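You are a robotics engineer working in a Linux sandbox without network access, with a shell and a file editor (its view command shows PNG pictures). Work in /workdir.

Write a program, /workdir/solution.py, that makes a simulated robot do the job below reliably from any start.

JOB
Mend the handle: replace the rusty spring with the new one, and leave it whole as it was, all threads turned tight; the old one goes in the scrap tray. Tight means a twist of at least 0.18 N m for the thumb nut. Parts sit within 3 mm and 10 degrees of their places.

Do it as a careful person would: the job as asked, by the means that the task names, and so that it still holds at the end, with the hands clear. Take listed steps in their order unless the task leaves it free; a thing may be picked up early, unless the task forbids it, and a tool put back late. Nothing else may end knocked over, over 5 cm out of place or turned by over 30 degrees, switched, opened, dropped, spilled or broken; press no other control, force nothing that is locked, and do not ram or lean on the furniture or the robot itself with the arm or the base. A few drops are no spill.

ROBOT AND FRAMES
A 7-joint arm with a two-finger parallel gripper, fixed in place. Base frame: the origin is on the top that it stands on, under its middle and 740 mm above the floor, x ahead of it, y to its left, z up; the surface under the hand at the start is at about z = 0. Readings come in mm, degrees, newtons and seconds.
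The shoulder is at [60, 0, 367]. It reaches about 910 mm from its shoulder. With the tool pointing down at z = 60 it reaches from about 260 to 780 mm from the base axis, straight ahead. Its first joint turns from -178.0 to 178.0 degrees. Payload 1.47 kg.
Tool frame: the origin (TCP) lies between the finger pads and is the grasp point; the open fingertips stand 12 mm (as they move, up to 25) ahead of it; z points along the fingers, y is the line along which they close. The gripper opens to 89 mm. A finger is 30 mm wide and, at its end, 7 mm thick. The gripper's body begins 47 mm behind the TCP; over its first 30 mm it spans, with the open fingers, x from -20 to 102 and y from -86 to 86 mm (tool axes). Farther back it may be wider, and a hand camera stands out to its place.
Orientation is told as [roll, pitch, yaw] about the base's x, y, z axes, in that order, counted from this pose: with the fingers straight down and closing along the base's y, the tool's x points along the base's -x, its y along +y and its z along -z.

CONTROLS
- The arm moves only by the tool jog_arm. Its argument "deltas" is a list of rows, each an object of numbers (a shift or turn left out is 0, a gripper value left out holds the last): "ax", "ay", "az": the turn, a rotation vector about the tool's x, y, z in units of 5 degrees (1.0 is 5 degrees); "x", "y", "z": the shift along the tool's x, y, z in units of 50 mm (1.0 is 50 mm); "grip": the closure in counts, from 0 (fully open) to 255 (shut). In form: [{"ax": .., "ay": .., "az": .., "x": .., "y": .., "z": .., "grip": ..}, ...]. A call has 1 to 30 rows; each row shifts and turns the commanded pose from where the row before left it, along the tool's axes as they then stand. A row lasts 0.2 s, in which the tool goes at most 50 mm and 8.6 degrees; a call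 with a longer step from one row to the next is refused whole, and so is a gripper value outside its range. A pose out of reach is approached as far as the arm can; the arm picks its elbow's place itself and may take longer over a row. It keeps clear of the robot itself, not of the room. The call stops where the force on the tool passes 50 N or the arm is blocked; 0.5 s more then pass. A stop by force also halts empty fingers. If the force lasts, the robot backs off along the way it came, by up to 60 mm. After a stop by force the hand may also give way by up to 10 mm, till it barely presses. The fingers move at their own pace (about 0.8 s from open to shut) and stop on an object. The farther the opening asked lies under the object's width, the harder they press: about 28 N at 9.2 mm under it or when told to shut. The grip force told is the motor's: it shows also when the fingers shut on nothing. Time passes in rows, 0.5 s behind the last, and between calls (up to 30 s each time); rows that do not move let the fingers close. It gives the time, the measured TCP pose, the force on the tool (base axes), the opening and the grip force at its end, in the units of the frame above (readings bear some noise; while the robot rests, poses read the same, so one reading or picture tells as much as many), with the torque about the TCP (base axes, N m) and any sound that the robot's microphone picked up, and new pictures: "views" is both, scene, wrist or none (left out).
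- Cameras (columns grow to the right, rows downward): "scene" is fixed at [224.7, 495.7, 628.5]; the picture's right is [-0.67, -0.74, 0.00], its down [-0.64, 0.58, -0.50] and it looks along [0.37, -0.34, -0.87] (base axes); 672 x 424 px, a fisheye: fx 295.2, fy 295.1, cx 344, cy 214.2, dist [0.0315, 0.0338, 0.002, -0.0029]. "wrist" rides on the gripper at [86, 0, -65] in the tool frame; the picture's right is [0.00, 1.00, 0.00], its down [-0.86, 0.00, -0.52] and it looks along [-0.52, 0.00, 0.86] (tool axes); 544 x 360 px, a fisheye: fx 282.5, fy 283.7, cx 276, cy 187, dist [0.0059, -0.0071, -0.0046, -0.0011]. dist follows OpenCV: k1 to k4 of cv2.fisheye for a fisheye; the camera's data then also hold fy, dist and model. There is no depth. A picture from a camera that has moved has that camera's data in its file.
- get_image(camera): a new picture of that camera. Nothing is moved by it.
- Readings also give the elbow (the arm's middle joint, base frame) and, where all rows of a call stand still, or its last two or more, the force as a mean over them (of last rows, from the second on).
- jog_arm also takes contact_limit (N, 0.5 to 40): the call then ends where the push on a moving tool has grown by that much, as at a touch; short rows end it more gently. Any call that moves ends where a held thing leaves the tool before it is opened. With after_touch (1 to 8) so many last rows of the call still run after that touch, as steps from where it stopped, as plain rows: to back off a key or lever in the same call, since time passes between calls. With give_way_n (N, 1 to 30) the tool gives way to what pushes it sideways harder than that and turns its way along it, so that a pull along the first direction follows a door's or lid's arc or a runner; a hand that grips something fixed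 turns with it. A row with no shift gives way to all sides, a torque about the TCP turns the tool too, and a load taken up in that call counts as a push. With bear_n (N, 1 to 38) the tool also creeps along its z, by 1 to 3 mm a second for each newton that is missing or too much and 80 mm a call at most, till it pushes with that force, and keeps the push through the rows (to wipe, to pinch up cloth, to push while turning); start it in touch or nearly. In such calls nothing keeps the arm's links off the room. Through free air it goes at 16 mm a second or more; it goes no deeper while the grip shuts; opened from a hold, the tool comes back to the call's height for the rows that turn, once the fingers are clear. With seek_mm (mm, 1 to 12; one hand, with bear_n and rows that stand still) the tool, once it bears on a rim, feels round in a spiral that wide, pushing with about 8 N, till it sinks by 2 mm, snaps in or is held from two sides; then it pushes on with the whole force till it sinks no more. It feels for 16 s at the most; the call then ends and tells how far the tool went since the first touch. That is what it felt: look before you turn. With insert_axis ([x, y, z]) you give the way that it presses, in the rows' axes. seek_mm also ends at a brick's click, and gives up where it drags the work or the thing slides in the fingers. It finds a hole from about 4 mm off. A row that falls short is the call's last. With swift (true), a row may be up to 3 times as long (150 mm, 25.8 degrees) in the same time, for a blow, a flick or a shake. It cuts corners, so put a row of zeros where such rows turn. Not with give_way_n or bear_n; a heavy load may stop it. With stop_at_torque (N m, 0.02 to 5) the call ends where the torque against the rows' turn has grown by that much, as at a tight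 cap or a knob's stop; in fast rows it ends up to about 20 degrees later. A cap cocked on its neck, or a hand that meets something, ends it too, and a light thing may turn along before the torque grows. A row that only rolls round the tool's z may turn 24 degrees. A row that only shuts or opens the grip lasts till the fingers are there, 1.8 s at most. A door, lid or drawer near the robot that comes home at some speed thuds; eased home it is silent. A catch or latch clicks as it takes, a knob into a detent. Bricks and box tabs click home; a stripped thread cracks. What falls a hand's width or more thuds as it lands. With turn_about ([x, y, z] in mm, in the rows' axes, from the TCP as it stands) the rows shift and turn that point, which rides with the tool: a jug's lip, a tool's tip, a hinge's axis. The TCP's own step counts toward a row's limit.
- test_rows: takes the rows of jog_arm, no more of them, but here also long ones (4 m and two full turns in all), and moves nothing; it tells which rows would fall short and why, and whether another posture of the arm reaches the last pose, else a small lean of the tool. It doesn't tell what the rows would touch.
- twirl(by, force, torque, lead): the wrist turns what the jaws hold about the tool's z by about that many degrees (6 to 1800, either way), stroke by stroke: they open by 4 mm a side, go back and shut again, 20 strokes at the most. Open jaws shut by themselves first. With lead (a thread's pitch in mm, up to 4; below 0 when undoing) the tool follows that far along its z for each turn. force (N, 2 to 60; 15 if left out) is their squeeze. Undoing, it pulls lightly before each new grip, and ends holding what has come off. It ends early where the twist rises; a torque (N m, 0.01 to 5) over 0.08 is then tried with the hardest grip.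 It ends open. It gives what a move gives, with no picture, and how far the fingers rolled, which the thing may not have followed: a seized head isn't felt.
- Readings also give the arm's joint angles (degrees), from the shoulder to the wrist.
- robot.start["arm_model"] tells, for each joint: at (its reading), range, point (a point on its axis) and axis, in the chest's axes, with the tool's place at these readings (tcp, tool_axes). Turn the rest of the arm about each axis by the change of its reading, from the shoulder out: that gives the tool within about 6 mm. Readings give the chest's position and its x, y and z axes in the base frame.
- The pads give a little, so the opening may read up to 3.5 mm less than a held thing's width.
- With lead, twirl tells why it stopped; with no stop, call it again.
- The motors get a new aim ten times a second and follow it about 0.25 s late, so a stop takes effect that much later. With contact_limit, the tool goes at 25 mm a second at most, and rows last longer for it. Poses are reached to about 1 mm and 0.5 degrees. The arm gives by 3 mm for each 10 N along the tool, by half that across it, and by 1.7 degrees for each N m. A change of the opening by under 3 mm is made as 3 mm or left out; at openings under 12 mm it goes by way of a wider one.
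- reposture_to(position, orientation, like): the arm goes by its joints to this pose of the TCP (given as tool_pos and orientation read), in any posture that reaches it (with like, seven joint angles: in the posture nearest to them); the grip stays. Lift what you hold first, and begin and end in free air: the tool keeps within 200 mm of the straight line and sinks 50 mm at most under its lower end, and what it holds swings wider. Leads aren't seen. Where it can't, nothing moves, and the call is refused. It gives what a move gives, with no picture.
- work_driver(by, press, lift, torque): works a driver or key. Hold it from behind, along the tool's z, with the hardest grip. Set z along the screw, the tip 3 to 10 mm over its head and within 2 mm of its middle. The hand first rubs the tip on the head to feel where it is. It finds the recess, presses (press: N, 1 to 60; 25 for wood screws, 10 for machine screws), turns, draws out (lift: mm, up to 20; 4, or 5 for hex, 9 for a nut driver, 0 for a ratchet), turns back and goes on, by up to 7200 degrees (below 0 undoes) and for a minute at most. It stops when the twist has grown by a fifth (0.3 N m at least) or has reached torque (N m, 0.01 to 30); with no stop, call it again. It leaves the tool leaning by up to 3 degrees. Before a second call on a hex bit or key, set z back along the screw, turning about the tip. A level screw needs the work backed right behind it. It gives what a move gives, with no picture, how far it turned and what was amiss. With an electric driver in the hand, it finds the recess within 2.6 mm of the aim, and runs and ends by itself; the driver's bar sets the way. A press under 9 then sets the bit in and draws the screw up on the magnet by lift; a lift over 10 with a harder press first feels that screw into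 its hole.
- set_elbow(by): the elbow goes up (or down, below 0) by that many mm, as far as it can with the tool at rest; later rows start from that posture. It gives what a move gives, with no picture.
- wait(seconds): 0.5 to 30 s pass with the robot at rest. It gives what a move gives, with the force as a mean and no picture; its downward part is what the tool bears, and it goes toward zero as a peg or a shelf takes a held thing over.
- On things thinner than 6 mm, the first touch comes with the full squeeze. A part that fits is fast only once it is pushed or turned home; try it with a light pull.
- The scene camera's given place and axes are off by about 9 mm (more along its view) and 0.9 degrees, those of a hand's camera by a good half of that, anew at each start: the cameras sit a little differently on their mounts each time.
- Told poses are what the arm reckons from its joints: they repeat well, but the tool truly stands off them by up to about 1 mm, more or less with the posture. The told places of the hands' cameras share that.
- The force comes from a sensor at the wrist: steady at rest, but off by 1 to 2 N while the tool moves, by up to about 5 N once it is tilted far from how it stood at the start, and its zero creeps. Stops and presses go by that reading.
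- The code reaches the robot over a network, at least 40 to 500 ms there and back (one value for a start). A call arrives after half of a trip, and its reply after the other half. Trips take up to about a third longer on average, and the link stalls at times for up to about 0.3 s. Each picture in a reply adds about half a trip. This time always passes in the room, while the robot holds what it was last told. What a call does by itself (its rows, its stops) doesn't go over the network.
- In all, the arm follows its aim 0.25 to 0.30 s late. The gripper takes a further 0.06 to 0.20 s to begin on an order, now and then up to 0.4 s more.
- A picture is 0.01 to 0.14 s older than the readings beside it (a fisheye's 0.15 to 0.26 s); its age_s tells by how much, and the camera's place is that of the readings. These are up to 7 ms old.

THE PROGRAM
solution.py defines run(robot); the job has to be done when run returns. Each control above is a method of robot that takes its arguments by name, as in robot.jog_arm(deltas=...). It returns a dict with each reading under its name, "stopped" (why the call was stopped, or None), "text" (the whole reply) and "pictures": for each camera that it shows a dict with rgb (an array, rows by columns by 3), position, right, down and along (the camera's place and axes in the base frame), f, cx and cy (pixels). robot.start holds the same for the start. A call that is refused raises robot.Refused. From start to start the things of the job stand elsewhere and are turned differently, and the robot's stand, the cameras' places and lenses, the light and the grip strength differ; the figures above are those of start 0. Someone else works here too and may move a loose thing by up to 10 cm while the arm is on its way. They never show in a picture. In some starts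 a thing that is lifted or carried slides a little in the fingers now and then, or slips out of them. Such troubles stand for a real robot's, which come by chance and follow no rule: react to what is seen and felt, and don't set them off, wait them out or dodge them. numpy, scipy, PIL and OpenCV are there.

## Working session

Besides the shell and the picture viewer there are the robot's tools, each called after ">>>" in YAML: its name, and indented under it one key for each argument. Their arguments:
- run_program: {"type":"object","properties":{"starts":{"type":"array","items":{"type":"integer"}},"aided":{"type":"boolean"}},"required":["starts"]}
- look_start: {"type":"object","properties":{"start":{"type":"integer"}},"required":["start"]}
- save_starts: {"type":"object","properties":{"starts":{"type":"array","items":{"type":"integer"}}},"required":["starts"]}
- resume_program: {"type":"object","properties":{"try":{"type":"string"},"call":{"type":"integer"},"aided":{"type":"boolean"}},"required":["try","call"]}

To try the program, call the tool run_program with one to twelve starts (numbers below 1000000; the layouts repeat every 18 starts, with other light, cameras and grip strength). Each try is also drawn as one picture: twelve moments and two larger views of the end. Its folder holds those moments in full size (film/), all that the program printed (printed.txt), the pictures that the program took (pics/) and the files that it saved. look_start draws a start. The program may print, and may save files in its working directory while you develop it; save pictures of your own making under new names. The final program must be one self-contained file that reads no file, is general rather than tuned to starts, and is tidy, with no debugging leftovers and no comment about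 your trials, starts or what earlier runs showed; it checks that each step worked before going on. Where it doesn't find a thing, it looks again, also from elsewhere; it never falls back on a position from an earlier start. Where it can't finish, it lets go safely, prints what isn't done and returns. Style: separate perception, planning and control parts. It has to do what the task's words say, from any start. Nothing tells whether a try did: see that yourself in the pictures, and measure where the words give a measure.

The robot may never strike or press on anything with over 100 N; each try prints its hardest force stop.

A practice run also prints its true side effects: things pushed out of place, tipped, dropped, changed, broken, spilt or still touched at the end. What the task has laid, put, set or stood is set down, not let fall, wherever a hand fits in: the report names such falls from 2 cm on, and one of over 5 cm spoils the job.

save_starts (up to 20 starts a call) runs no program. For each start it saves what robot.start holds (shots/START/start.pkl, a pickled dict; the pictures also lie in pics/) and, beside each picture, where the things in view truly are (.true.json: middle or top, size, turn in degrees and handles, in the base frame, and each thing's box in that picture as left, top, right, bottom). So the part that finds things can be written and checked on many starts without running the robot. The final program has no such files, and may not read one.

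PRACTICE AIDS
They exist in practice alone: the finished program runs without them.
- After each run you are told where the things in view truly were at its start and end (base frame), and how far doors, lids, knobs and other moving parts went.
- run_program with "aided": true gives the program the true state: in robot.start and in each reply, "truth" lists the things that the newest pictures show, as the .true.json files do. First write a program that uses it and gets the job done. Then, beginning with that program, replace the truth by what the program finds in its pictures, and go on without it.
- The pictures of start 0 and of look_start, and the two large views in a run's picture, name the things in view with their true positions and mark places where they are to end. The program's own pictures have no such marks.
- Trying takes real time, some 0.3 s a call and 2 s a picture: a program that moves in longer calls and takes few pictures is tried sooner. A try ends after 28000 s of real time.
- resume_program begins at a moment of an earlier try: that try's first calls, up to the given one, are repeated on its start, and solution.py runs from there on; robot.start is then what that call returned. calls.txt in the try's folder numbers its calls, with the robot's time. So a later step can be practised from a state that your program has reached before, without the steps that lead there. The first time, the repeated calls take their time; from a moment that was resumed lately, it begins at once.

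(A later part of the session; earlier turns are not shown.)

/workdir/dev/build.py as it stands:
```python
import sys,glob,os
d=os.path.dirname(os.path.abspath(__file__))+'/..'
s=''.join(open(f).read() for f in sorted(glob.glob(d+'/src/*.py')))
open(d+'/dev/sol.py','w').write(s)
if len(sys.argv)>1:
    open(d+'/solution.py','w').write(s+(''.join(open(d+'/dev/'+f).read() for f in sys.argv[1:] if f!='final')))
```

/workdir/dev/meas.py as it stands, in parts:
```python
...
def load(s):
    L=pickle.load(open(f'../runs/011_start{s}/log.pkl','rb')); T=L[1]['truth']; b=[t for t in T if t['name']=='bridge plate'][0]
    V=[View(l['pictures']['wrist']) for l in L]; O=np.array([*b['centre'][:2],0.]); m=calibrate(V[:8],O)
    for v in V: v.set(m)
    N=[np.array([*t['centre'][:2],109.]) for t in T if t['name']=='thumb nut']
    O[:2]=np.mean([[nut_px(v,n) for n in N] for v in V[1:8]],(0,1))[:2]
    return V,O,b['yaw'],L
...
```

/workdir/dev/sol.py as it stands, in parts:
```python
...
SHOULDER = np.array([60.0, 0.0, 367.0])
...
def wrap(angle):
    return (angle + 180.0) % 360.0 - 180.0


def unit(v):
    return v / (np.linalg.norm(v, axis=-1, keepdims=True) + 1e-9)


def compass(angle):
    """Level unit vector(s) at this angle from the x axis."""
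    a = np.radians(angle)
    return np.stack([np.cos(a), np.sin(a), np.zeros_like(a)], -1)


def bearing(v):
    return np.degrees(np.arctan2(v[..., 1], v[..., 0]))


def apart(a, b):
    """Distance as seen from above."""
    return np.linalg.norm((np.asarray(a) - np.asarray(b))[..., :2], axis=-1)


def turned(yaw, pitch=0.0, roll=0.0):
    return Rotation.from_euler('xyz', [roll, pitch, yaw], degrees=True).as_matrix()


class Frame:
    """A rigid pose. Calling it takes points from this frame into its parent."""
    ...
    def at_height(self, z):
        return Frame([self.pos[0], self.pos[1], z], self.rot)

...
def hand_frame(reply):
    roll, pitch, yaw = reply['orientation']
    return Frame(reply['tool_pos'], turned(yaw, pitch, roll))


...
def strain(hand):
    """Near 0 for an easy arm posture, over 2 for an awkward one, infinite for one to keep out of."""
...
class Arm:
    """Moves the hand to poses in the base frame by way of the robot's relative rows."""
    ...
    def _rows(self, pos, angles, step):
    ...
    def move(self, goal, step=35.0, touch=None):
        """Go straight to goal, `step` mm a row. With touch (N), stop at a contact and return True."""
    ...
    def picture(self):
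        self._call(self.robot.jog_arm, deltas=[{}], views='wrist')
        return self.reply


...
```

>>> run_program:
  starts: [41,49,50,21,42]
  aided: true

```text
start 41: the program ran to its end; ended at 1761 s after 616 calls; force stops 0; side effects: none; picture: runs/023_start41/film.png
truly, at the start (base frame, mm): spring seat middle [299.0, -30.0, 65.0], turned -135.0 degrees; new spring middle [295.0, 84.0, 8.0], turned -152.0 degrees; latch tongue middle [306.0, -38.0, 87.0], turned -135.0 degrees; bridge plate middle [299.0, -30.0, 92.0], turned -135.0 degrees; thumb nut middle [325.0, -5.0, 102.0], turned -135.0 degrees; thumb nut middle [274.0, -56.0, 102.0], turned -135.0 degrees; rusty spring middle [299.0, -30.0, 77.0], turned -135.0 degrees; handle scrap top [419.0, 139.0, 4.0], turned -132.0 degrees; scrap tray middle [419.0, 139.0, 12.0], turned -132.0 degrees
truly, at the end (base frame, mm): 
latch tongue: the part slipped out of the fingers
rusty spring: the part slipped out of the fingers
rusty spring: the part slipped out of the fingers
rusty spring: the fingers missed the rusty spring
rusty spring: the part slipped out of the fingers
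rusty spring: the part slipped out of the fingers
rusty spring: the part slipped out of the fingers
new spring: the part slipped out of the fingers
The handle is mended.

start 49: the program ran to its end; ended at 1480 s after 530 calls; force stops 0; side effects: none; picture: runs/023_start49/film.png
truly, at the start (base frame, mm): spring seat middle [183.0, 340.0, 65.0], turned -90.0 degrees; new spring middle [119.0, 275.0, 8.0], turned 72.0 degrees; latch tongue middle [193.0, 340.0, 87.0], turned -90.0 degrees; bridge plate middle [183.0, 340.0, 92.0], turned -90.0 degrees; thumb nut middle [183.0, 376.0, 102.0], turned -90.0 degrees; thumb nut middle [183.0, 304.0, 102.0], turned -90.0 degrees; handle scrap top [148.0, 545.0, 4.0], turned -87.0 degrees; scrap tray middle [148.0, 545.0, 12.0], turned -87.0 degrees; handle leaflet middle [422.0, 353.0, 133.0], turned -107.0 degrees
truly, at the end (base frame, mm): spring seat middle [183.0, 340.0, 65.0], turned -90.0 degrees; new spring middle [119.0, 275.0, 8.0], turned 72.0 degrees; latch tongue middle [13.0, 561.0, 2.0], turned -90.0 degrees; bridge plate middle [-4.0, 420.0, 2.0], turned -97.0 degrees; thumb nut middle [22.0, 360.0, 8.0], turned 90.0 degrees; thumb nut middle [63.0, 441.0, 8.0], turned -90.0 degrees; rusty spring middle [145.0, 552.0, 15.0], turned 0.0 degrees; handle scrap top [148.0, 545.0, 4.0], turned -87.0 degrees; handle leaflet middle [422.0, 353.0, 133.0], turned -107.0 degrees; scrap tray middle [148.0, 545.0, 12.0], turned -87.0 degrees; green lock lever middle [130.0, -92.0, 23.0], turned -90.0 degrees; blue lock lever middle [190.0, -92.0, 23.0], turned -90.0 degrees
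thumb nut: the part slipped out of the fingers
bridge plate: the part slipped out of the fingers
rusty spring: the part slipped out of the fingers
rusty spring: the part slipped out of the fingers
rusty spring: the part slipped out of the fingers
rusty spring: the part slipped out of the fingers
rusty spring: the part slipped out of the fingers
rusty spring: the part slipped out of the fingers
new spring: the arm did not reach its pose
new spring: the arm did not reach its pose
new spring: the arm did not reach its pose
new spring: the arm did not reach its pose
new spring: the arm was stopped: stopped in row 1: the arm was blocked (arm near the robot's body); the commanded pose is now the measured one
new spring: the arm did not reach its pose
new spring: the arm did not reach its pose
new spring: the arm did not reach its pose
Stopped because the arm did not reach its pose. Not done: fit the new spring; refit the latch tongue; refit the bridge plate; screw the thumb nut tight; screw the thumb nut tight.

start 50: the program ran to its end; ended at 1906 s after 643 calls; force stops 0; side effects: none; picture: runs/023_start50/film.png
truly, at the start (base frame, mm): new spring middle [353.0, -251.0, 8.0], turned 3.0 degrees; latch tongue middle [240.0, -293.0, 87.0], turned 180.0 degrees; bridge plate middle [240.0, -283.0, 92.0], turned -180.0 degrees; thumb nut middle [276.0, -283.0, 102.0], turned -180.0 degrees; thumb nut middle [204.0, -283.0, 102.0], turned -180.0 degrees; handle scrap top [445.0, -248.0, 4.0], turned -177.0 degrees; scrap tray middle [445.0, -248.0, 12.0], turned -177.0 degrees; handle leaflet middle [230.0, -522.0, 133.0], turned 175.0 degrees
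truly, at the end (base frame, mm): latch tongue middle [240.0, -293.0, 87.0], turned 178.0 degrees; bridge plate middle [241.0, -283.0, 92.0], turned 180.0 degrees; thumb nut middle [276.0, -283.0, 101.0], turned -18.0 degrees; thumb nut middle [204.0, -283.0, 102.0], turned -166.0 degrees; rusty spring middle [445.0, -248.0, 12.0], turned -159.0 degrees; handle scrap top [445.0, -248.0, 4.0], turned -177.0 degrees; handle leaflet middle [230.0, -522.0, 133.0], turned 175.0 degrees; scrap tray middle [445.0, -248.0, 12.0], turned -177.0 degrees
rusty spring: the part slipped out of the fingers
new spring: the part slipped out of the fingers
new spring: the part slipped out of the fingers
new spring: the part slipped out of the fingers
new spring: the part slipped out of the fingers
new spring: the part slipped out of the fingers
new spring: the part slipped out of the fingers
The handle is mended.

start 21: the program ran to its end; ended at 1866 s after 634 calls; force stops 0; side effects: hd rusty was dropped, not set down; picture: runs/023_start21/film.png
truly, at the start (base frame, mm): spring seat middle [490.0, -283.0, 65.0], turned 180.0 degrees; new spring middle [535.0, -337.0, 8.0], turned 91.0 degrees; latch tongue middle [490.0, -293.0, 87.0], turned 180.0 degrees; bridge plate middle [490.0, -283.0, 92.0], turned -180.0 degrees; thumb nut middle [526.0, -283.0, 102.0], turned -180.0 degrees; thumb nut middle [454.0, -283.0, 102.0], turned -180.0 degrees; handle scrap top [695.0, -248.0, 4.0], turned -177.0 degrees; handle leaflet middle [466.0, -486.0, 133.0], turned 179.0 degrees; green lock lever middle [58.0, -230.0, 23.0], turned 180.0 degrees; blue lock lever middle [58.0, -290.0, 23.0], turned 180.0 degrees; red lock lever middle [58.0, -351.0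, 23.0], turned -180.0 degrees
truly, at the end (base frame, mm): spring seat middle [490.0, -284.0, 65.0], turned -180.0 degrees; new spring middle [454.0, -209.0, 11.0], turned -89.0 degrees; latch tongue middle [650.0, -113.0, 2.0], turned 180.0 degrees; bridge plate middle [490.0, -63.0, 2.0], turned 180.0 degrees; thumb nut middle [431.0, -184.0, 8.0], turned -180.0 degrees; thumb nut middle [550.0, -163.0, 8.0], turned -180.0 degrees; rusty spring middle [660.0, -234.0, 12.0], turned -25.0 degrees; handle scrap top [695.0, -248.0, 4.0], turned -177.0 degrees; handle leaflet middle [466.0, -486.0, 133.0], turned 179.0 degrees; scrap tray middle [695.0, -248.0, 12.0], turned -177.0 degrees
thumb nut: the part slipped out of the fingers
latch tongue: the part slipped out of the fingers
rusty spring: the part slipped out of the fingers
new spring: the part slipped out of the fingers
new spring: the part slipped out of the fingers
new spring: the new spring was not found
new spring: the new spring was not found
new spring: the new spring was not found
new spring: the new spring was not found
new spring: the new spring was not found
new spring: the new spring was not found
Stopped because the new spring was not found. Not done: fit the new spring; refit the latch tongue; refit the bridge plate; screw the thumb nut tight; screw the thumb nut tight.

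start 42: the program ran to its end; ended at 2655 s after 932 calls; force stops 0; side effects: none; picture: runs/023_start42/film.png
truly, at the start (base frame, mm): spring seat middle [510.0, 183.0, 65.0], turned 0.0 degrees; new spring middle [484.0, 216.0, 16.0], turned -13.0 degrees; latch tongue middle [510.0, 193.0, 87.0], turned 0.0 degrees; bridge plate middle [510.0, 183.0, 92.0], turned 0.0 degrees; thumb nut middle [474.0, 183.0, 102.0], turned 0.0 degrees; thumb nut middle [546.0, 183.0, 102.0], turned 0.0 degrees; rusty spring middle [510.0, 183.0, 77.0], turned 0.0 degrees; handle scrap top [305.0, 148.0, 4.0], turned 3.0 degrees; handle leaflet middle [515.0, 433.0, 133.0], turned -1.0 degrees; scrap tray middle [305.0, 148.0, 12.0], turned 3.0 degrees
truly, at the end (base frame, mm): spring seat middle [510.0, 182.0, 65.0], turned 0.0 degrees; new spring middle [510.0, 184.0, 77.0], turned -127.0 degrees; latch tongue middle [510.0, 193.0, 87.0], turned 0.0 degrees; bridge plate middle [511.0, 183.0, 92.0], turned 0.0 degrees; thumb nut middle [474.0, 183.0, 101.0], turned 158.0 degrees; thumb nut middle [546.0, 183.0, 102.0], turned 83.0 degrees; rusty spring middle [304.0, 148.0, 12.0], turned -52.0 degrees; handle scrap top [305.0, 148.0, 4.0], turned 3.0 degrees; handle leaflet middle [515.0, 433.0, 133.0], turned -1.0 degrees; scrap tray middle [305.0, 148.0, 12.0], turned 3.0 degrees
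thumb nut: the part slipped out of the fingers
bridge plate: the part slipped out of the fingers
rusty spring: the part slipped out of the fingers
rusty spring: the part slipped out of the fingers
rusty spring: the part slipped out of the fingers
rusty spring: the part slipped out of the fingers
new spring: the part slipped out of the fingers
new spring: the part slipped out of the fingers
new spring: the new spring was not found
latch tongue: the arm did not reach its pose
bridge plate: the part slipped out of the fingers
bridge plate: the part slipped out of the fingers
thumb nut: the arm did not reach its pose
thumb nut: the part slipped out of the fingers
The handle is mended.
```

```bash
cd /workdir && n=$(grep -n 'fit_spring' runs/023_start49/trace.txt | head -1 | cut -d: -f1); awk -v n=$n 'NR>=n-8' runs/023_start49/trace.txt | grep -v '#' | head -36 | sed -E 's/ F \[[^]]*\]//; s/, /,/g; s/\/g / /' | cut -c1-210
```

```text
415 scrap/set_down/release/rise/move t1216 [147.4,546.2,86.9] [-0.1,0.0,-89.7] g 35.7 j [97,38,-17,108,18,36,-22]  
416 scrap/locate/inspect/travel/move t1219 [146.9,547.0,150.7] [0.2,0.3,-154.6] g 35.7 j [111,34,-33,107,25,46,39]  
417 scrap/locate/inspect/look t1220 [147.1,547.0,150.4] [0.2,0.2,-154.5] g 35.7 j [111,34,-33,107,25,46,39] {'views': 'wrist'} 
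418 scrap/locate/inspect/travel/move t1222 [147.6,546.1,149.3] [0.0,-0.2,-99.0] g 35.7 j [102,32,-24,108,17,44,-12]  
419 scrap/locate/inspect/look t1223 [147.5,546.3,149.4] [0.0,-0.1,-99.1] g 35.7 j [102,32,-24,108,17,44,-12] {'views': 'wrist'} 
420 scrap/locate/inspect/travel/move t1226 [147.1,545.8,150.1] [0.2,0.1,-43.9] g 35.7 j [93,30,-13,108,9,43,-61]  
421 scrap/locate/inspect/look t1226 [147.4,545.8,149.9] [0.2,0.1,-44.1] g 35.7 j [93,30,-13,108,9,43,-61] {'views': 'wrist'} 
422 fit_spring/locate/inspect/travel/move t1230 [118.7,275.3,150.4] [-0.1,0.1,-62.3] g 35.7 j [94,-15,-19,167,-10,28,-33]  
423 fit_spring/locate/inspect/look t1231 [118.8,275.9,150.3] [-0.2,0.0,-62.2] g 35.7 j [94,-15,-19,166,-10,28,-33] {'views': 'wrist'} 
424 fit_spring/locate/inspect/travel/move t1234 [118.6,275.6,150.6] [-0.1,-0.1,-6.9] g 35.7 j [101,-16,-27,166,-15,29,-84]  
425 fit_spring/locate/inspect/look t1235 [118.7,275.6,150.5] [-0.1,-0.1,-7.1] g 35.7 j [101,-16,-27,166,-15,29,-84] {'views': 'wrist'} 
426 fit_spring/locate/inspect/travel/move t1237 [118.6,275.3,150.2] [-0.1,-0.2,48.0] g 35.7 j [111,-18,-38,166,-22,30,-134]  
427 fit_spring/locate/inspect/look t1238 [118.6,275.2,150.2] [-0.2,-0.2,47.8] g 35.7 j [111,-18,-38,166,-22,30,-134] {'views': 'wrist'} 
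428 fit_spring/fetch/pick_up/hover_over/grip t1241 [118.6,275.2,150.2] [-0.2,-0.2,47.8] g 39.5 j [111,-18,-38,166,-22,30,-134]  
429 fit_spring/fetch/pick_up/hover_over/travel/move t1248 [118.5,275.2,71.8] [0.1,-0.4,176.4] g 39.5 j [103,8,-19,165,24,8,64]  
430 fit_spring/fetch/pick_up/hover_over/look t1249 [118.5,275.5,71.9] [0.1,-0.3,176.6] g 39.5 j [103,8,-19,165,24,8,64] {'views': 'wrist'} 
431 fit_spring/fetch/pick_up/settle/move t1250 [118.7,275.7,65.2] [0.2,0.1,176.7] g 39.5 j [101,11,-16,164,27,6,62]  
432 fit_spring/fetch/pick_up/settle/move t1251 [118.6,275.2,65.2] [0.2,0.1,176.6] g 39.5 j [101,11,-16,164,27,6,62]  
433 fit_spring/fetch/pick_up/settle/move t1252 [118.7,275.3,65.2] [0.2,0.1,176.6] g 39.5 j [101,11,-16,164,27,6,62]  
434 fit_spring/fetch/pick_up/feel_down/move t1253 [118.7,275.3,65.2] [0.2,0.1,176.6] g 39.5 j [101,11,-16,164,27,6,62] {'contact_limit': 6} out of reach,approached as far as the arm can: row 1 (row 1: the arm w
435 recover/move t1255 [119.3,274.7,109.3] [0.2,0.1,176.6] g 39.5 j [109,-4,-33,167,-8,17,87] {'contact_limit': 20} 
436 recover/move t1258 [118.9,275.0,150.1] [0.1,0.1,176.6] g 39.5 j [106,-16,-32,166,-19,29,94] {'contact_limit': 20} 
437 recover/relax/move t1268 [118.0,273.9,380.3] [0.1,0.2,176.6] g 39.5 j [105,-43,-20,142,-14,80,96] {'contact_limit': 20} 
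438 recover/relax/move t1274 [143.7,390.9,380.1] [0.1,0.1,176.6] g 39.5 j [109,-17,-28,124,-8,72,89] {'contact_limit': 20} 
439 recover/relax t1276 [143.5,391.2,380.3] [0.0,-0.1,-102.0] g 39.5 j [79,-15,-1,124,0,71,0] {'position': [143.77278232459452,391.12928929140054,380.0],'orientation': [0,0,-102.08906549042014],'like': [77.9109
440 fit_spring/locate/inspect/travel/move t1279 [119.3,274.8,149.2] [0.1,0.1,-62.1] g 39.5 j [82,-14,-5,167,-3,28,-38]  
441 fit_spring/locate/inspect/look t1280 [119.4,275.1,149.6] [0.1,0.1,-62.2] g 39.5 j [82,-14,-5,167,-3,28,-38] {'views': 'wrist'} 
442 fit_spring/locate/inspect/travel/move t1282 [119.3,275.4,149.8] [0.1,0.0,-6.9] g 39.5 j [90,-15,-13,167,-7,28,-90]  
443 fit_spring/locate/inspect/look t1283 [119.2,275.3,149.7] [0.1,0.0,-7.1] g 39.5 j [89,-15,-13,167,-7,28,-90] {'views': 'wrist'} 
444 fit_spring/locate/inspect/travel/move t1285 [118.9,275.4,149.8] [0.2,-0.1,47.9] g 39.5 j [100,-16,-25,167,-14,28,-140]  
445 fit_spring/locate/inspect/look t1286 [118.9,275.4,149.9] [0.2,-0.1,47.7] g 39.5 j [100,-16,-25,167,-14,28,-140] {'views': 'wrist'} 
446 fit_spring/fetch/pick_up/hover_over/grip t1290 [118.9,275.4,149.9] [0.2,-0.1,47.7] g 39.5 j [100,-16,-25,167,-14,28,-140]  
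447 fit_spring/fetch/pick_up/hover_over/travel/move t1292 [119.8,275.4,73.3] [-0.1,-0.1,-1.6] g 39.5 j [98,8,-16,166,16,7,-112]  
448 fit_spring/fetch/pick_up/hover_over/look t1293 [119.7,275.3,73.2] [-0.1,-0.1,-1.6] g 39.5 j [98,8,-16,166,16,7,-112] {'views': 'wrist'} 
449 fit_spring/fetch/pick_up/settle/move t1294 [118.6,275.8,64.7] [-0.1,-0.1,-1.6] g 39.5 j [95,10,-11,165,21,5,-115]  
450 fit_spring/fetch/pick_up/settle/move t1295 [118.6,275.7,64.9] [-0.1,-0.1,-1.6] g 39.5 j [95,10,-11,165,21,5,-115]  
```

```bash
cd /workdir && s=21; grep -n INJECT runs/023_start$s/trace.txt; n=$(grep -n INJECT runs/023_start$s/trace.txt | tail -1 | cut -d: -f1); awk -v n=$n 'NR>n' runs/023_start$s/trace.txt | grep -E '# fit_pose new' | head -30 | cut -c1-150; cat runs/023_start21/printed.txt | head -20; ls runs/023_start21
```

```text
80:   # INJECT thumb nut
141:   # INJECT latch tongue
188:   # INJECT rusty spring
252:   # INJECT new spring
332:   # INJECT new spring
   # fit_pose new spring n3 ([492.0, -284.1, 73.5], [-178.6, 41.4, 5.2]) d[-0.0, 0.1, -0.2] s0.37 0.2s
   # fit_pose new spring n7 ([402.0, -309.9, 6.3], [180.0, 0.0, 0.0]) d[-0.3, 2.6, -1.7] s0.28 0.3s
   # fit_pose new spring n7 ([578.1, -256.7, 5.8], [180.0, 0.0, 0.0]) d[-1.2, -1.2, -2.2] s0.32 0.3s
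   # fit_pose new spring n7 ([450.4, -206.7, 12.6], [180.0, 0.0, 0.0]) d[-4.4, 3.8, 4.6] s0.18 0.2s
   # fit_pose new spring n7 ([418.3, -283.0, 65.5], [180.0, 0.0, 0.0]) d[3.0, -0.1, -3.5] s0.30 0.3s
   # fit_pose new spring n7 ([403.6, -310.8, 12.2], [180.0, 0.0, 0.0]) d[0.8, 2.7, -3.8] s0.24 0.2s
   # fit_pose new spring n7 ([577.0, -256.5, 9.5], [180.0, 0.0, 0.0]) d[-1.3, -3.0, -6.5] s0.29 0.2s
   # fit_pose new spring n3 ([454.4, -210.6, 9.0], [-161.6, 87.4, -163.9]) d[0.1, -0.0, -0.0] s0.40 0.2s
   # fit_pose new spring n7 ([577.4, -251.3, 6.0], [180.0, 0.0, 0.0]) d[-4.9, 1.2, -2.0] s0.25 0.3s
   # fit_pose new spring n7 ([583.7, -251.7, 16.5], [180.0, 0.0, 0.0]) d[-2.1, 0.4, 0.5] s0.21 0.3s
   # fit_pose new spring n7 ([567.2, -279.3, 65.9], [180.0, 0.0, 0.0]) d[-7.1, 2.3, -3.1] s0.31 0.3s
   # fit_pose new spring n7 ([420.8, -282.1, 69.0], [180.0, 0.0, 0.0]) d[-0.5, -0.7, 0.0] s0.28 0.3s
   # fit_pose new spring n7 ([455.9, -213.0, 10.5], [180.0, 0.0, 0.0]) d[-0.4, -2.5, 2.5] s0.18 0.3s
   # fit_pose new spring n7 ([373.5, -285.2, 15.0], [180.0, 0.0, 0.0]) d[2.2, -3.2, -1.0] s0.04 0.3s
   # fit_pose new spring n3 ([453.7, -208.2, 11.7], [-161.6, 88.0, -170.3]) d[-0.1, -0.1, -0.1] s0.42 0.3s
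   # fit_pose new spring n7 ([455.5, -206.9, 7.7], [180.0, 0.0, 0.0]) d[0.7, 2.1, -0.3] s0.19 0.3s
   # fit_pose new spring n7 ([415.3, -283.4, 62.3], [180.0, 0.0, 0.0]) d[7.5, -1.9, -6.7] s0.36 0.3s
   # fit_pose new spring n7 ([403.0, -311.5, 4.0], [180.0, 0.0, 0.0]) d[5.2, -0.6, -4.0] s0.36 0.3s
   # fit_pose new spring n7 ([571.6, -256.8, 6.9], [180.0, 0.0, 0.0]) d[2.9, 4.7, -1.1] s0.18 0.3s
   # fit_pose new spring n7 ([559.6, -260.3, 17.3], [180.0, 0.0, 0.0]) d[-0.7, -0.8, 1.3] s0.14 0.2s
   # fit_pose new spring n7 ([559.4, -282.0, 68.1], [180.0, 0.0, 0.0]) d[1.6, -0.5, -0.9] s0.23 0.3s
   # fit_pose new spring n3 ([454.9, -210.6, 9.6], [-131.7, 86.7, -130.8]) d[0.1, -0.4, -0.2] s0.46 0.3s
   # fit_pose new spring n3 ([489.7, -287.9, 77.6], [-165.3, 50.4, 21.6]) d[-0.9, -0.1, 0.4] s0.18 0.3s
   # fit_pose new spring n7 ([402.3, -310.0, 6.4], [180.0, 0.0, 0.0]) d[-0.0, 2.5, -1.6] s0.27 0.3s
   # fit_pose new spring n7 ([578.3, -256.8, 5.7], [180.0, 0.0, 0.0]) d[-1.0, -1.3, -2.3] s0.31 0.3s
   # fit_pose new spring n7 ([450.4, -207.1, 12.1], [180.0, 0.0, 0.0]) d[-4.4, 3.4, 4.1] s0.19 0.3s
   # fit_pose new spring n7 ([403.9, -311.3, 13.0], [180.0, 0.0, 0.0]) d[1.1, 2.2, -3.0] s0.23 0.5s
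   # fit_pose new spring n7 ([418.5, -283.2, 65.5], [180.0, 0.0, 0.0]) d[3.2, -0.2, -3.5] s0.29 0.5s
   # fit_pose new spring n7 ([576.4, -255.2, 13.1], [180.0, 0.0, 0.0]) d[-3.4, -1.7, -2.9] s0.25 0.3s
   # fit_pose new spring n3 ([454.9, -209.4, 10.7], [-175.9, 87.3, 0.3]) d[0.2, 0.1, -0.5] s0.45 0.2s
thumb nut: the part slipped out of the fingers
latch tongue: the part slipped out of the fingers
rusty spring: the part slipped out of the fingers
new spring: the part slipped out of the fingers
new spring: the part slipped out of the fingers
new spring: the new spring was not found
new spring: the new spring was not found
new spring: the new spring was not found
new spring: the new spring was not found
new spring: the new spring was not found
new spring: the new spring was not found
Stopped because the new spring was not found. Not done: fit the new spring; refit the latch tongue; refit the bridge plate; screw the thumb nut tight; screw the thumb nut tight.
calls.txt
film
film.png
log.pkl
pics
printed.txt
solution.py
trace.txt
```

```bash
cd /workdir/dev && cat > t26.py <<'EOF'
from t13 import *
L=pickle.load(open('../runs/023_start49/log.pkl','rb'))
print(L[434][2]['text'][:900]); am=L[0][2]['arm_model']; print(str(am)[:1500])
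for i in (429,431,447,449): h=hand_frame(L[i][2]); print(strain(h),strain(h.at_height(28)))
EOF
python3 t26.py; grep -h 'out of reach\|blocked' ../runs/02[23]_*/trace.txt ../runs/01[79]_*/trace.txt | grep -v "'by': 150" | sed -E 's/ F \[[^]]*\]//; s/, /,/g; s/\/g / /; s/out of reach,approached as far as the arm can//; s/^[0-9]+ \S*\/(\w+\/\w+) /\1 /' | cut -c1-200 | head -40
```

```text
time_s: 1252.9
tool_pos: [118.7, 275.3, 65.2]
orientation: [0.2, 0.1, 176.6]
contact_force: [-0.7, 0.1, 0.1]
wrist_torque: [-0.02, -0.1, 0.02]
finger_gap: 39.5
grasp_force: 0.1
joint angles: [101.4, 10.6, -16.0, 164.5, 27.0, 6.1, 62.2]
elbow: [53.9, 104.1, 646.0]
out of reach, approached as far as the arm can: row 1 (row 1: the arm would meet the robot's body; short by 4.0 mm and 0.0 degrees)
joints allow a turn about the tool's z of: [140.0, -310.0]
chest position: [-0.0, 0.2, 366.9]
chest axes: [[1.0, 0.0, 0.0], [0.0, 1.0, 0.0], [0.0, 0.0, 1.0]]
{'at': [69.34, -18.05, 12.71, 127.81, 4.15, 69.88, -100.04], 'range': [[-175.0, 175.0], [-116.0, 118.0], [-175.0, 175.0], [-3.0, 181.0], [-175.0, 175.0], [-95.0, 178.0], [-175.0, 175.0]], 'point': [[60.0, 0.0, 0.0], [60.0, 0.0, 0.0], [28.0, -84.9, 278.6], [34.3, -35.3, 294.5], [89.2, 308.6, 249.2], [89.2, 308.6, 249.2], [102.4, 383.4, 152.2]], 'axis': [[0.0, 0.0, 1.0], [-0.9357, 0.3527, 0.0], [-0.1093, -0.2899, 0.9508], [-0.9866, 0.1483, -0.0682], [0.1628, 0.9247, -0.344], [-0.9849, 0.1733, -0.0002], [0.0002, 0.0, -1.0]], 'slides': [False, False, False, False, False, False, False], 'tcp': [102.4, 383.4, 2.4], 'tool_axes': [[-1.0, -0.0011, -0.0002], [-0.0011, 1.0, 0.0], [0.0002, 0.0, -1.0]]}
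1.1846189190688663 1.536592151759785
1.2297023882422051 1.508023720434775
1.3691949968646282 1.7377513174644106
1.4568300866816961 1.7296062780344013
give_up/move t1269 [119.5,549.6,145.4] [-0.5,58.1,179.8] g 23.1 j [101,90,24,26,101,-94,-58] {'contact_limit': 4} : row 2 (row 2: joint 6 at its end (1 is at the shoulder); short by 6.0 mm and 0.0 deg
travel/move t1668 [549.7,-57.5,149.5] [-0.1,0.0,-143.3] g 69.6 j [-46,88,92,88,92,-92,-175]  : row 6 (row 6: joint 6,7 at its end (1 is at the shoulder); short by 0.0 mm and 3.0 degrees)
relax/move t1671 [547.6,-56.2,207.0] [0.0,0.0,-143.3] g 69.6 j [-46,82,94,87,98,-95,-176] {'contact_limit': 20} : row 3 (row 3: joint 6,7 at its end (1 is at the shoulder); short by 12.0 mm and 0.0 de
travel/move t2063 [590.4,68.7,150.2] [-0.2,0.1,-138.7] g 38.0 j [-24,87,90,69,93,-92,-176]  : row 5 (row 5: joint 7 at its end (1 is at the shoulder); short by 0.0 mm and 5.0 degrees)
relax/move t2066 [588.1,69.1,207.5] [0.4,0.3,-139.3] g 38.0 j [-23,81,92,68,97,-95,-175] {'contact_limit': 20} : row 3 (row 3: joint 6,7 at its end (1 is at the shoulder); short by 12.0 mm and 0.0 deg
feel_down/move t1253 [118.7,275.3,65.2] [0.2,0.1,176.6] g 39.5 j [101,11,-16,164,27,6,62] {'contact_limit': 6} : row 1 (row 1: the arm would meet the robot's body; short by 4.0 mm and 0.0 degrees)
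feel_down/move t1296 [118.6,275.7,64.9] [-0.1,-0.1,-1.6] g 39.5 j [95,10,-11,165,21,5,-115] {'contact_limit': 6} : row 1 (row 1: the arm would meet the robot's body; short by 4.0 mm and 0.0 degrees)
feel_down/move t1340 [118.2,275.1,63.8] [-0.3,0.0,-1.2] g 39.5 j [97,11,-12,165,24,6,-118] {'contact_limit': 6} : row 1 (row 1: the arm would meet the robot's body; short by 5.0 mm and 0.0 degrees)
feel_down/move t1387 [118.8,274.9,64.4] [0.2,-0.1,173.6] g 39.5 j [89,10,-7,165,16,5,73] {'contact_limit': 6} : row 1 (row 1: the arm would meet the robot's body; short by 5.0 mm and 0.0 degrees)
travel/move t1430 [102.3,276.8,88.6] [-0.2,15.1,-137.1] g 39.5 j [131,16,-26,153,132,-8,-68]  : row 26 (row 26: the arm would meet the robot's body; short by 1.0 mm and 3.0 degrees)
travel/move t1431 [102.4,276.6,88.6] [-0.1,15.0,-137.0] g 39.5 j [131,16,-26,153,131,-8,-68]  stopped in row 1: the arm was blocked (arm near the robot's body); the commanded pose is now the measured 
travel/move t1441 [120.1,274.5,150.9] [0.0,-0.2,-26.0] g 39.5 j [11,91,96,148,94,-94,-175]  : row 6 (row 6: joint 6,7 at its end (1 is at the shoulder); short by 0.0 mm and 8.0 degrees)
relax/move t1444 [118.7,274.3,207.7] [0.0,-0.3,-26.0] g 39.5 j [12,86,106,145,105,-95,-176] {'contact_limit': 20} : row 3 (row 3: joint 6,7 at its end (1 is at the shoulder); short by 12.0 mm and 0.0 
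relax/move t1446 [117.6,277.0,212.9] [0.5,-0.3,-26.5] g 39.5 j [12,84,106,145,106,-95,-175] {'contact_limit': 20} : row 1 (row 1: joint 6,7 at its end (1 is at the shoulder); short by 18.0 mm and 0.0 
relax/move t1447 [115.9,276.2,236.2] [0.5,-0.3,-26.5] g 39.5 j [12,82,110,144,110,-95,-176] {'contact_limit': 20} : row 2 (row 2: joint 6,7 at its end (1 is at the shoulder); short by 24.0 mm and 0.0 
relax/move t1448 [115.3,277.5,239.0] [0.5,-0.8,-27.0] g 39.5 j [13,81,110,143,111,-96,-175] {'contact_limit': 20} : row 1 (row 1: joint 6,7 at its end (1 is at the shoulder); short by 20.0 mm and 0.0 
relax/move t1450 [113.9,277.1,250.8] [1.0,-0.7,-26.9] g 39.5 j [13,79,112,142,113,-95,-175] {'contact_limit': 20} : row 1 (row 1: joint 6,7 at its end (1 is at the shoulder); short by 12.0 mm and 0.0 
relax/move t1450 [113.7,279.3,253.6] [1.0,-0.7,-27.4] g 39.5 j [13,79,112,142,113,-95,-175] {'contact_limit': 20} : row 1 (row 1: joint 6,7 at its end (1 is at the shoulder); short by 21.0 mm and 0.0 
travel/move t1455 [119.6,275.8,150.1] [-0.1,0.3,-26.4] g 39.5 j [11,92,96,148,94,-94,-175]  : row 5 (row 5: joint 6,7 at its end (1 is at the shoulder); short by 1.0 mm and 3.0 degrees)
relax/move t1459 [118.3,275.1,218.8] [0.2,0.1,-26.7] g 39.5 j [12,84,107,145,107,-95,-175] {'contact_limit': 20} : row 4 (row 4: joint 6,7 at its end (1 is at the shoulder); short by 23.0 mm and 0.0 d
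relax/move t1460 [117.3,277.5,223.4] [0.5,-0.2,-26.7] g 39.5 j [12,84,108,144,108,-95,-175] {'contact_limit': 20} : row 1 (row 1: joint 6,7 at its end (1 is at the shoulder); short by 17.0 mm and 0.0 
relax/move t1462 [114.8,277.3,244.6] [0.6,-0.1,-27.2] g 39.5 j [12,80,111,143,112,-95,-175] {'contact_limit': 20} : row 2 (row 2: joint 6,7 at its end (1 is at the shoulder); short by 23.0 mm and 0.0 
relax/move t1463 [114.3,278.3,247.5] [0.5,-0.1,-27.1] g 39.5 j [13,80,111,142,112,-95,-175] {'contact_limit': 20} : row 1 (row 1: joint 6,7 at its end (1 is at the shoulder); short by 19.0 mm and 0.0 
relax/move t1464 [112.9,278.6,259.0] [1.1,-0.6,-27.2] g 39.5 j [13,78,112,141,114,-95,-175] {'contact_limit': 20} : row 1 (row 1: joint 6,7 at its end (1 is at the shoulder); short by 12.0 mm and 0.0 
relax/move t1465 [112.7,280.1,260.1] [1.1,-0.6,-27.7] g 39.5 j [13,78,112,141,114,-95,-175] {'contact_limit': 20} : row 1 (row 1: joint 6,7 at its end (1 is at the shoulder); short by 22.0 mm and 0.0 
travel/move t1469 [120.0,275.1,151.0] [-0.2,0.4,-26.0] g 39.5 j [10,92,96,148,94,-94,-176]  : row 5 (row 5: joint 6,7 at its end (1 is at the shoulder); short by 1.0 mm and 3.0 degrees)
relax/move t1473 [117.1,274.2,219.0] [0.5,0.2,-26.6] g 39.5 j [11,84,108,145,107,-95,-175] {'contact_limit': 20} : row 4 (row 4: joint 6,7 at its end (1 is at the shoulder); short by 23.0 mm and 0.0 d
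relax/move t1474 [117.0,276.9,223.6] [0.5,0.2,-26.6] g 39.5 j [12,83,108,144,108,-95,-176] {'contact_limit': 20} : row 1 (row 1: joint 6,7 at its end (1 is at the shoulder); short by 17.0 mm and 0.0 d
relax/move t1476 [114.1,276.2,244.9] [0.5,-0.3,-27.0] g 39.5 j [12,80,111,143,112,-95,-175] {'contact_limit': 20} : row 2 (row 2: joint 6,7 at its end (1 is at the shoulder); short by 23.0 mm and 0.0 
relax/move t1477 [113.9,278.3,247.8] [0.5,-0.3,-27.0] g 39.5 j [13,80,111,142,112,-95,-175] {'contact_limit': 20} : row 1 (row 1: joint 6,7 at its end (1 is at the shoulder); short by 19.0 mm and 0.0 
relax/move t1478 [112.5,277.7,258.6] [1.0,-0.3,-27.5] g 39.5 j [13,78,113,142,114,-95,-175] {'contact_limit': 20} : row 1 (row 1: joint 6,7 at its end (1 is at the shoulder); short by 11.0 mm and 0.0 
relax/move t1479 [112.1,279.2,260.4] [1.0,-0.2,-27.5] g 39.5 j [13,78,113,141,114,-95,-175] {'contact_limit': 20} : row 1 (row 1: joint 6,7 at its end (1 is at the shoulder); short by 22.0 mm and 0.0 
travel/move t934 [651.9,401.8,225.0] [0.1,0.1,-134.3] g 88.7 j [37,75,-21,16,20,90,-14]  : row 7 (row 7: the arm is stretched; short by 8.0 mm and 2.0 degrees)
relax/move t935 [651.1,402.0,237.1] [0.1,0.2,-134.3] g 88.7 j [38,71,-21,22,20,89,-15] {'contact_limit': 20} : row 1 (row 1: the arm is stretched; short by 10.0 mm and 0.0 degrees)
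travel/move t1009 [651.6,402.1,225.0] [0.0,-0.2,-134.5] g 88.7 j [34,70,2,24,-2,86,-11]  : row 7 (row 7: the arm is stretched; short by 9.0 mm and 3.0 degrees)
relax/move t1010 [650.0,401.4,236.0] [0.0,-0.1,-134.5] g 88.7 j [34,71,2,21,-2,89,-11] {'contact_limit': 20} : row 1 (row 1: the arm is stretched; short by 12.0 mm and 0.0 degrees)
travel/move t1084 [651.6,402.7,225.2] [0.0,-0.1,-134.0] g 88.7 j [34,72,2,21,-2,88,-11]  : row 7 (row 7: the arm is stretched; short by 8.0 mm and 2.0 degrees)
relax/move t1085 [650.4,401.4,235.2] [-0.1,-0.1,-134.0] g 88.7 j [34,70,2,22,-2,88,-11] {'contact_limit': 20} : row 1 (row 1: the arm is stretched; short by 11.0 mm and 0.0 degrees)
travel/move t1492 [177.3,415.8,149.6] [-8.1,-2.1,-83.5] g 26.0 j [175,-73,-93,126,-69,76,21]  : row 12 (row 12: joint 1 at its end (1 is at the shoulder); short by 5.0 mm and 2.0 degrees)
```

```bash
cd /workdir/dev && cat > t27.py <<'EOF'
from sol import *
import glob,re
np.set_printoptions(precision=0,suppress=True,linewidth=200)
rows=[]
for f in sorted(glob.glob('../runs/0[12]*/trace.txt')):
    for l in open(f):
        m=re.match(r'(\d+) (\S*) t\d+ (\[.*?\]) (\[.*?\]) F .*? j (\[.*?\])',l)
        if not m: continue
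        p,o,j=(np.array(eval(m.group(k))) for k in (3,4,5))
        if apart(p,SHOULDER)>340 or p[2]>140: continue
        h=Frame(p,turned(o[2],o[1],o[0])); flange,down=h([0,0,247])-SHOULDER,-h.rot[:,2]; out=compass(bearing(flange)); w=flange-76*unit(out-down*(out@down))
        rows.append((f.split('/')[2],np.hypot(*w[:2]),w[2],bearing(w),apart(p,SHOULDER),p[2],h.tilt,j,'body' in l))
seen=set()
for r in sorted(rows,key=lambda r:r[1]):
    k=(r[0],round(r[1]/12),round(r[2]/30))
    if k in seen or r[2]>-40 or r[1]>235: continue
    seen.add(k); print(r[0],'wrist r %.0f z %.0f az %.0f | tcp r %.0f z %.0f tilt %.0f'%r[1:7],r[7],r[8])
EOF
python3 t27.py | head -40
```

```text
023_start41 wrist r 136 z -46 az 24 | tcp r 212 z 73 tilt 0 [  90  -63 -101  171  -96   62   33] False
023_start41 wrist r 136 z -86 az 24 | tcp r 212 z 34 tilt 0 [  98  -66 -114  167 -108   61   37] False
023_start49 wrist r 158 z -53 az 90 | tcp r 280 z 89 tilt 15 [131  16 -26 153 132  -8 -68] True
023_start41 wrist r 165 z -99 az 35 | tcp r 243 z 22 tilt 1 [ 116  -67 -116  161 -108   60   46] False
023_start41 wrist r 166 z -54 az 35 | tcp r 243 z 66 tilt 0 [ 110  -64 -104  165  -96   61   42] False
014_start27 wrist r 180 z -81 az -90 | tcp r 154 z 31 tilt 25 [  44  -22 -145  168  -29   22   36] False
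014_start27 wrist r 181 z -49 az -90 | tcp r 155 z 63 tilt 25 [  25  -12 -119  170  -11   28   24] True
022_start41 wrist r 186 z -94 az 57 | tcp r 192 z 34 tilt 30 [ 46  18  -4 163 -57  28  90] False
022_start41 wrist r 187 z -92 az 57 | tcp r 191 z 36 tilt 30 [ 46  18  -4 163 -56  29  89] False
014_start27 wrist r 191 z -41 az -91 | tcp r 162 z 71 tilt 25 [  22  -10 -115  169   -5   32   20] False
016_start19 wrist r 193 z -48 az -66 | tcp r 269 z 72 tilt 0 [-15  10 -39 166  44   9 -37] False
017_start19 wrist r 193 z -47 az -66 | tcp r 270 z 73 tilt 0 [-14  10 -40 166  44   9 -38] False
014_start27 wrist r 194 z -49 az -90 | tcp r 167 z 63 tilt 25 [  28  -13 -123  168  -13   30   25] False
017_start19 wrist r 194 z -92 az -66 | tcp r 270 z 28 tilt 0 [-34  24 -15 156  83   6 -71] False
013_start23 wrist r 194 z -86 az 35 | tcp r 272 z 34 tilt 0 [ 151  -30 -136  156  -88   20   70] False
013_start23 wrist r 195 z -57 az 35 | tcp r 272 z 63 tilt 0 [ 153  -18 -134  161  -67   14   53] False
014_start19 wrist r 195 z -86 az -67 | tcp r 271 z 34 tilt 0 [-31  23 -18 157  78   7 -67] False
014_start19 wrist r 195 z -47 az -66 | tcp r 271 z 73 tilt 0 [-14  10 -41 165  44  10 -38] False
016_start19 wrist r 198 z -80 az -72 | tcp r 224 z 30 tilt 12 [-20  24 -36 160  63  22 -29] False
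013_start23 wrist r 198 z -56 az 35 | tcp r 272 z 63 tilt 1 [ 152  -18 -133  161  -65   15   51] False
022_start41 wrist r 201 z -63 az 59 | tcp r 197 z 64 tilt 30 [ 43  10   4 164 -45  35  82] False
016_start19 wrist r 201 z -74 az -73 | tcp r 226 z 36 tilt 12 [-19  22 -38 161  60  23 -28] False
023_start42 wrist r 204 z -52 az 32 | tcp r 281 z 68 tilt 0 [-35  19  51 160 -63  16   7] False
023_start49 wrist r 205 z -47 az 78 | tcp r 282 z 73 tilt 0 [  97    8  -15  166   15    7 -112] False
014_start26 wrist r 205 z -87 az 96 | tcp r 281 z 33 tilt 0 [ 78  21   4 158 -64   2  63] False
023_start42 wrist r 205 z -86 az 32 | tcp r 281 z 34 tilt 0 [-24  28  38 155 -83  17  24] False
017_start28 wrist r 205 z -77 az -23 | tcp r 282 z 43 tilt 0 [-27  17  -2 164 -22  -1  38] False
017_start28 wrist r 205 z -42 az -23 | tcp r 282 z 78 tilt 0 [-39   6  13 166 -11   8  30] False
017_start30 wrist r 205 z -64 az -23 | tcp r 283 z 57 tilt 0 [ 17  16 -26 161  57   8 -65] False
014_start25 wrist r 206 z -98 az 35 | tcp r 282 z 22 tilt 0 [ 32  24  -8 159 -47  -4  27] False
023_start42 wrist r 206 z -42 az 32 | tcp r 282 z 78 tilt 0 [-41  16  58 162 -56  17   2] False
014_start28 wrist r 206 z -43 az -23 | tcp r 282 z 77 tilt 0 [-31   6   6 166  -6   8  26] False
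014_start28 wrist r 206 z -78 az -23 | tcp r 283 z 42 tilt 0 [-25  17  -1 164 -10  -1  30] False
014_start26 wrist r 206 z -47 az 95 | tcp r 282 z 73 tilt 0 [ 56  10  31 164 -33   9  37] False
014_start25 wrist r 206 z -55 az 34 | tcp r 282 z 66 tilt 0 [-105  -13  151  163   46    9  -43] False
017_start30 wrist r 207 z -98 az -24 | tcp r 283 z 22 tilt 0 [  3  26 -11 154  79   5 -85] False
022_start49 wrist r 207 z -54 az 99 | tcp r 284 z 66 tilt 0 [ 41  17  44 160 -59  14  52] False
022_start41 wrist r 208 z -79 az 37 | tcp r 233 z 31 tilt 12 [ 156  -29 -136  158  -64   26   47] False
022_start49 wrist r 208 z -81 az 100 | tcp r 283 z 38 tilt 0 [ 51  25  32 156 -76  13  67] False
017_start42 wrist r 209 z -44 az 31 | tcp r 286 z 76 tilt 0 [ 69   9 -30 164  30   9  10] FalseException ignored on flushing sys.stdout:
BrokenPipeError: [Errno 32] Broken pipe
```

View /workdir/runs/023_start49/film.png

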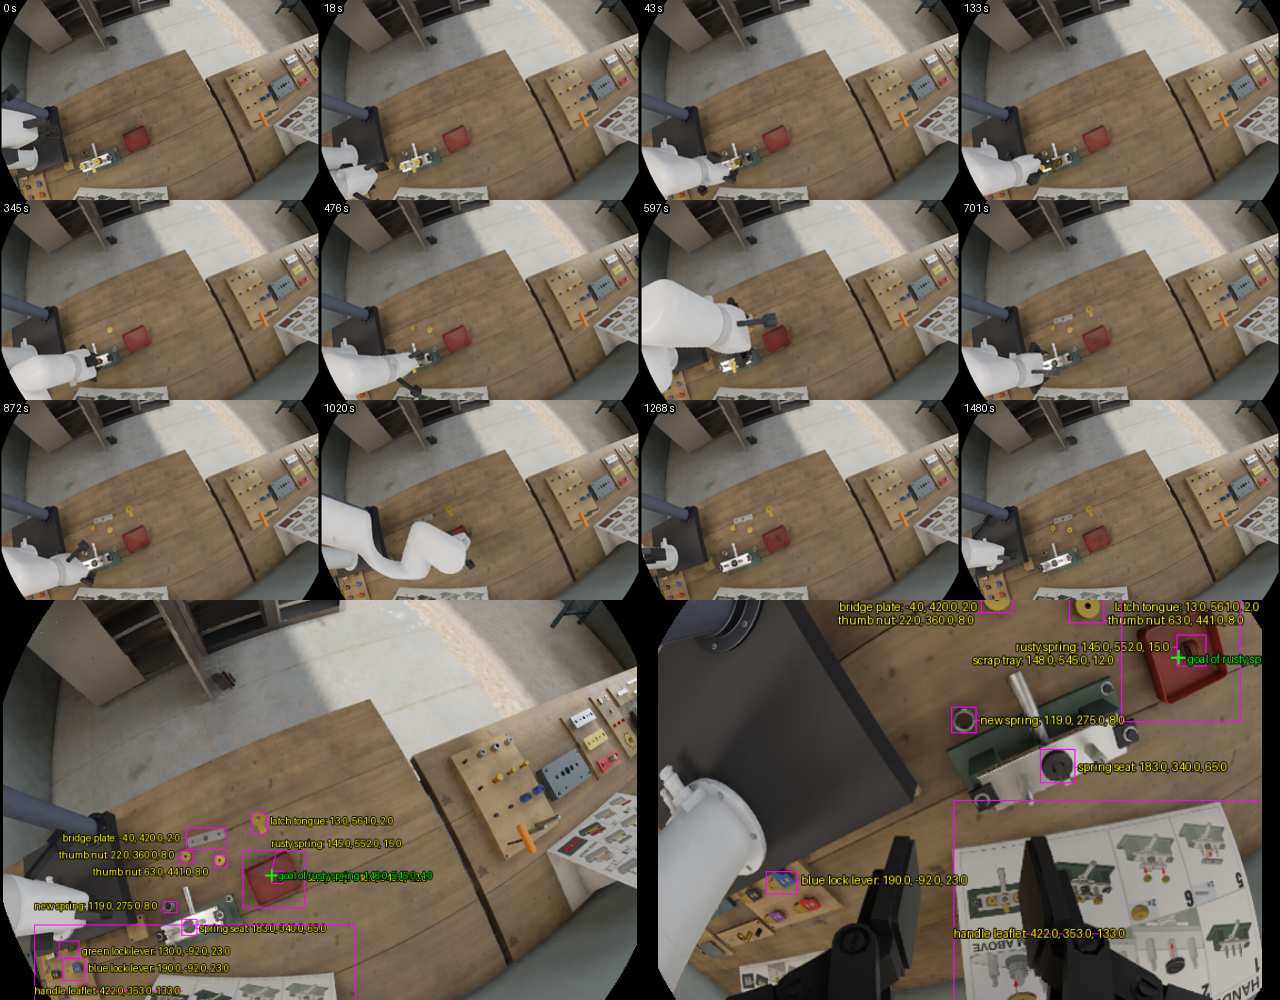

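```bash
cd /workdir && cat > dev/probe.py <<'EOF'


def run(robot):
    import time
    arm=Arm(robot)
    arm.move(Frame([118.7,275.3,150],turned(-100)))
    for yaw in (-180,-150,-120,-90,-60,-30,0):
        for lean in (0,-12):
            goal=Frame([118.7,275.3,28],turned(yaw,lean)); a=goal.angles; a[0]=-100+wrap(a[0]+100)
            rows=arm._rows(goal.pos,a,200)
            t=time.time(); r=robot.test_rows(deltas=rows[:30])
            print(yaw,lean,len(rows),{k:v for k,v in r.items() if k!='truth' and (k=='text' or lean==0 and yaw in(-180,-90))},round(time.time()-t,1))
    print(arm.picture()['time_s'])
EOF
python3 dev/build.py probe.py
```

```text
(no output)
```

>>> run_program:
  starts: [49]
  aided: true

```text
start 49: the program ran to its end; ended at 8 s after 16 calls; force stops 0; side effects: none; picture: runs/024_start49/film.png
truly, at the start (base frame, mm): spring seat middle [183.0, 340.0, 65.0], turned -90.0 degrees; new spring middle [119.0, 275.0, 8.0], turned 72.0 degrees; latch tongue middle [193.0, 340.0, 87.0], turned -90.0 degrees; bridge plate middle [183.0, 340.0, 92.0], turned -90.0 degrees; thumb nut middle [183.0, 376.0, 102.0], turned -90.0 degrees; thumb nut middle [183.0, 304.0, 102.0], turned -90.0 degrees; handle scrap top [148.0, 545.0, 4.0], turned -87.0 degrees; scrap tray middle [148.0, 545.0, 12.0], turned -87.0 degrees; handle leaflet middle [422.0, 353.0, 133.0], turned -107.0 degrees
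truly, at the end (base frame, mm): spring seat middle [183.0, 340.0, 65.0], turned -90.0 degrees; new spring middle [119.0, 275.0, 8.0], turned 72.0 degrees; latch tongue middle [193.0, 340.0, 87.0], turned -90.0 degrees; bridge plate middle [183.0, 340.0, 92.0], turned -90.0 degrees; thumb nut middle [183.0, 376.0, 102.0], turned -90.0 degrees; thumb nut middle [183.0, 304.0, 102.0], turned -90.0 degrees; handle scrap top [148.0, 545.0, 4.0], turned -87.0 degrees; scrap tray middle [148.0, 545.0, 12.0], turned -87.0 degrees; handle leaflet middle [422.0, 353.0, 133.0], turned -107.0 degrees; green lock lever middle [130.0, -92.0, 23.0], turned -90.0 degrees; blue lock lever middle [190.0, -92.0, 23.0], turned -90.0 degrees; red lock lever middle [251.0, -92.0, 23.0], turned -90.0 degrees
30: the arm would meet the robot's body; short by 2.0 mm and 6.0 degrees; another posture of the arm reaches the last pose)"} 0.6
-90 0 44 {'stopped': None, 'text': "would fall short: row 29, 30 (row 29: the arm would meet the robot's body; short by 2.0 mm and 6.0 degrees; no clear posture reaches the last pose from here; it does with the tool turned by [-14.0, -5.0, 0.0] degrees about the base axes)", 'would fall short': "row 29, 30 (row 29: the arm would meet the robot's body; short by 2.0 mm and 6.0 degrees; no clear posture reaches the last pose from here; it does with the tool turned by [-14.0, -5.0, 0.0] degrees about the base axes)", 'pictures': {}} 0.6
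-90 -12 46 {'text': "would fall short: row 30 (row 30: the arm would meet the robot's body; short by 1.0 mm and 3.0 degrees; no clear posture reaches the last pose from here; it does with the tool turned by [-13.0, -8.0, -2.0] degrees about the base axes)"} 0.6
-60 0 41 {'text': "would fall short: row 30 (row 30: the arm would meet the robot's body; short by 3.0 mm and 6.0 degrees; no clear posture reaches the last pose from here; it does with the tool turned by [-13.0, -7.0, 0.0] degrees about the base axes)"} 1.0
-60 -12 42 {'text': "would fall short: row 30 (row 30: the arm would meet the robot's body; short by 1.0 mm and 4.0 degrees; no clear posture reaches the last pose from here; it does with the tool turned by [-13.0, -8.0, -2.0] degrees about the base axes)"} 0.8
-30 0 37 {'text': "would fall short: row 30 (row 30: the arm would meet the robot's body; short by 2.0 mm and 6.0 degrees; no clear posture reaches the last pose from here; it does with the tool turned by [-14.0, -6.0, 0.0] degrees about the base axes)"} 0.6
-30 -12 38 {'text': "would fall short: row 30 (row 30: the arm would meet the robot's body; short by 2.0 mm and 5.0 degrees; no clear posture reaches the last pose from here; it does with the tool turned by [-13.0, -8.0, -2.0] degrees about the base axes)"} 0.6
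0 0 33 {'text': "would fall short: row 30 (row 30: the arm would meet the robot's body; short by 3.0 mm and 7.0 degrees; no clear posture reaches the last pose from here; it does with the tool turned by [-14.0, 5.0, 0.0] degrees about the base axes)"} 0.7
0 -12 35 {'text': "would fall short: row 28, 29, 30 (row 28: the arm would meet the robot's body; short by 3.0 mm and 7.0 degrees; no clear posture reaches the last pose from here; it does with the tool turned by [-15.0, 2.0, -2.0] degrees about the base axes)"} 0.7
7.5
```

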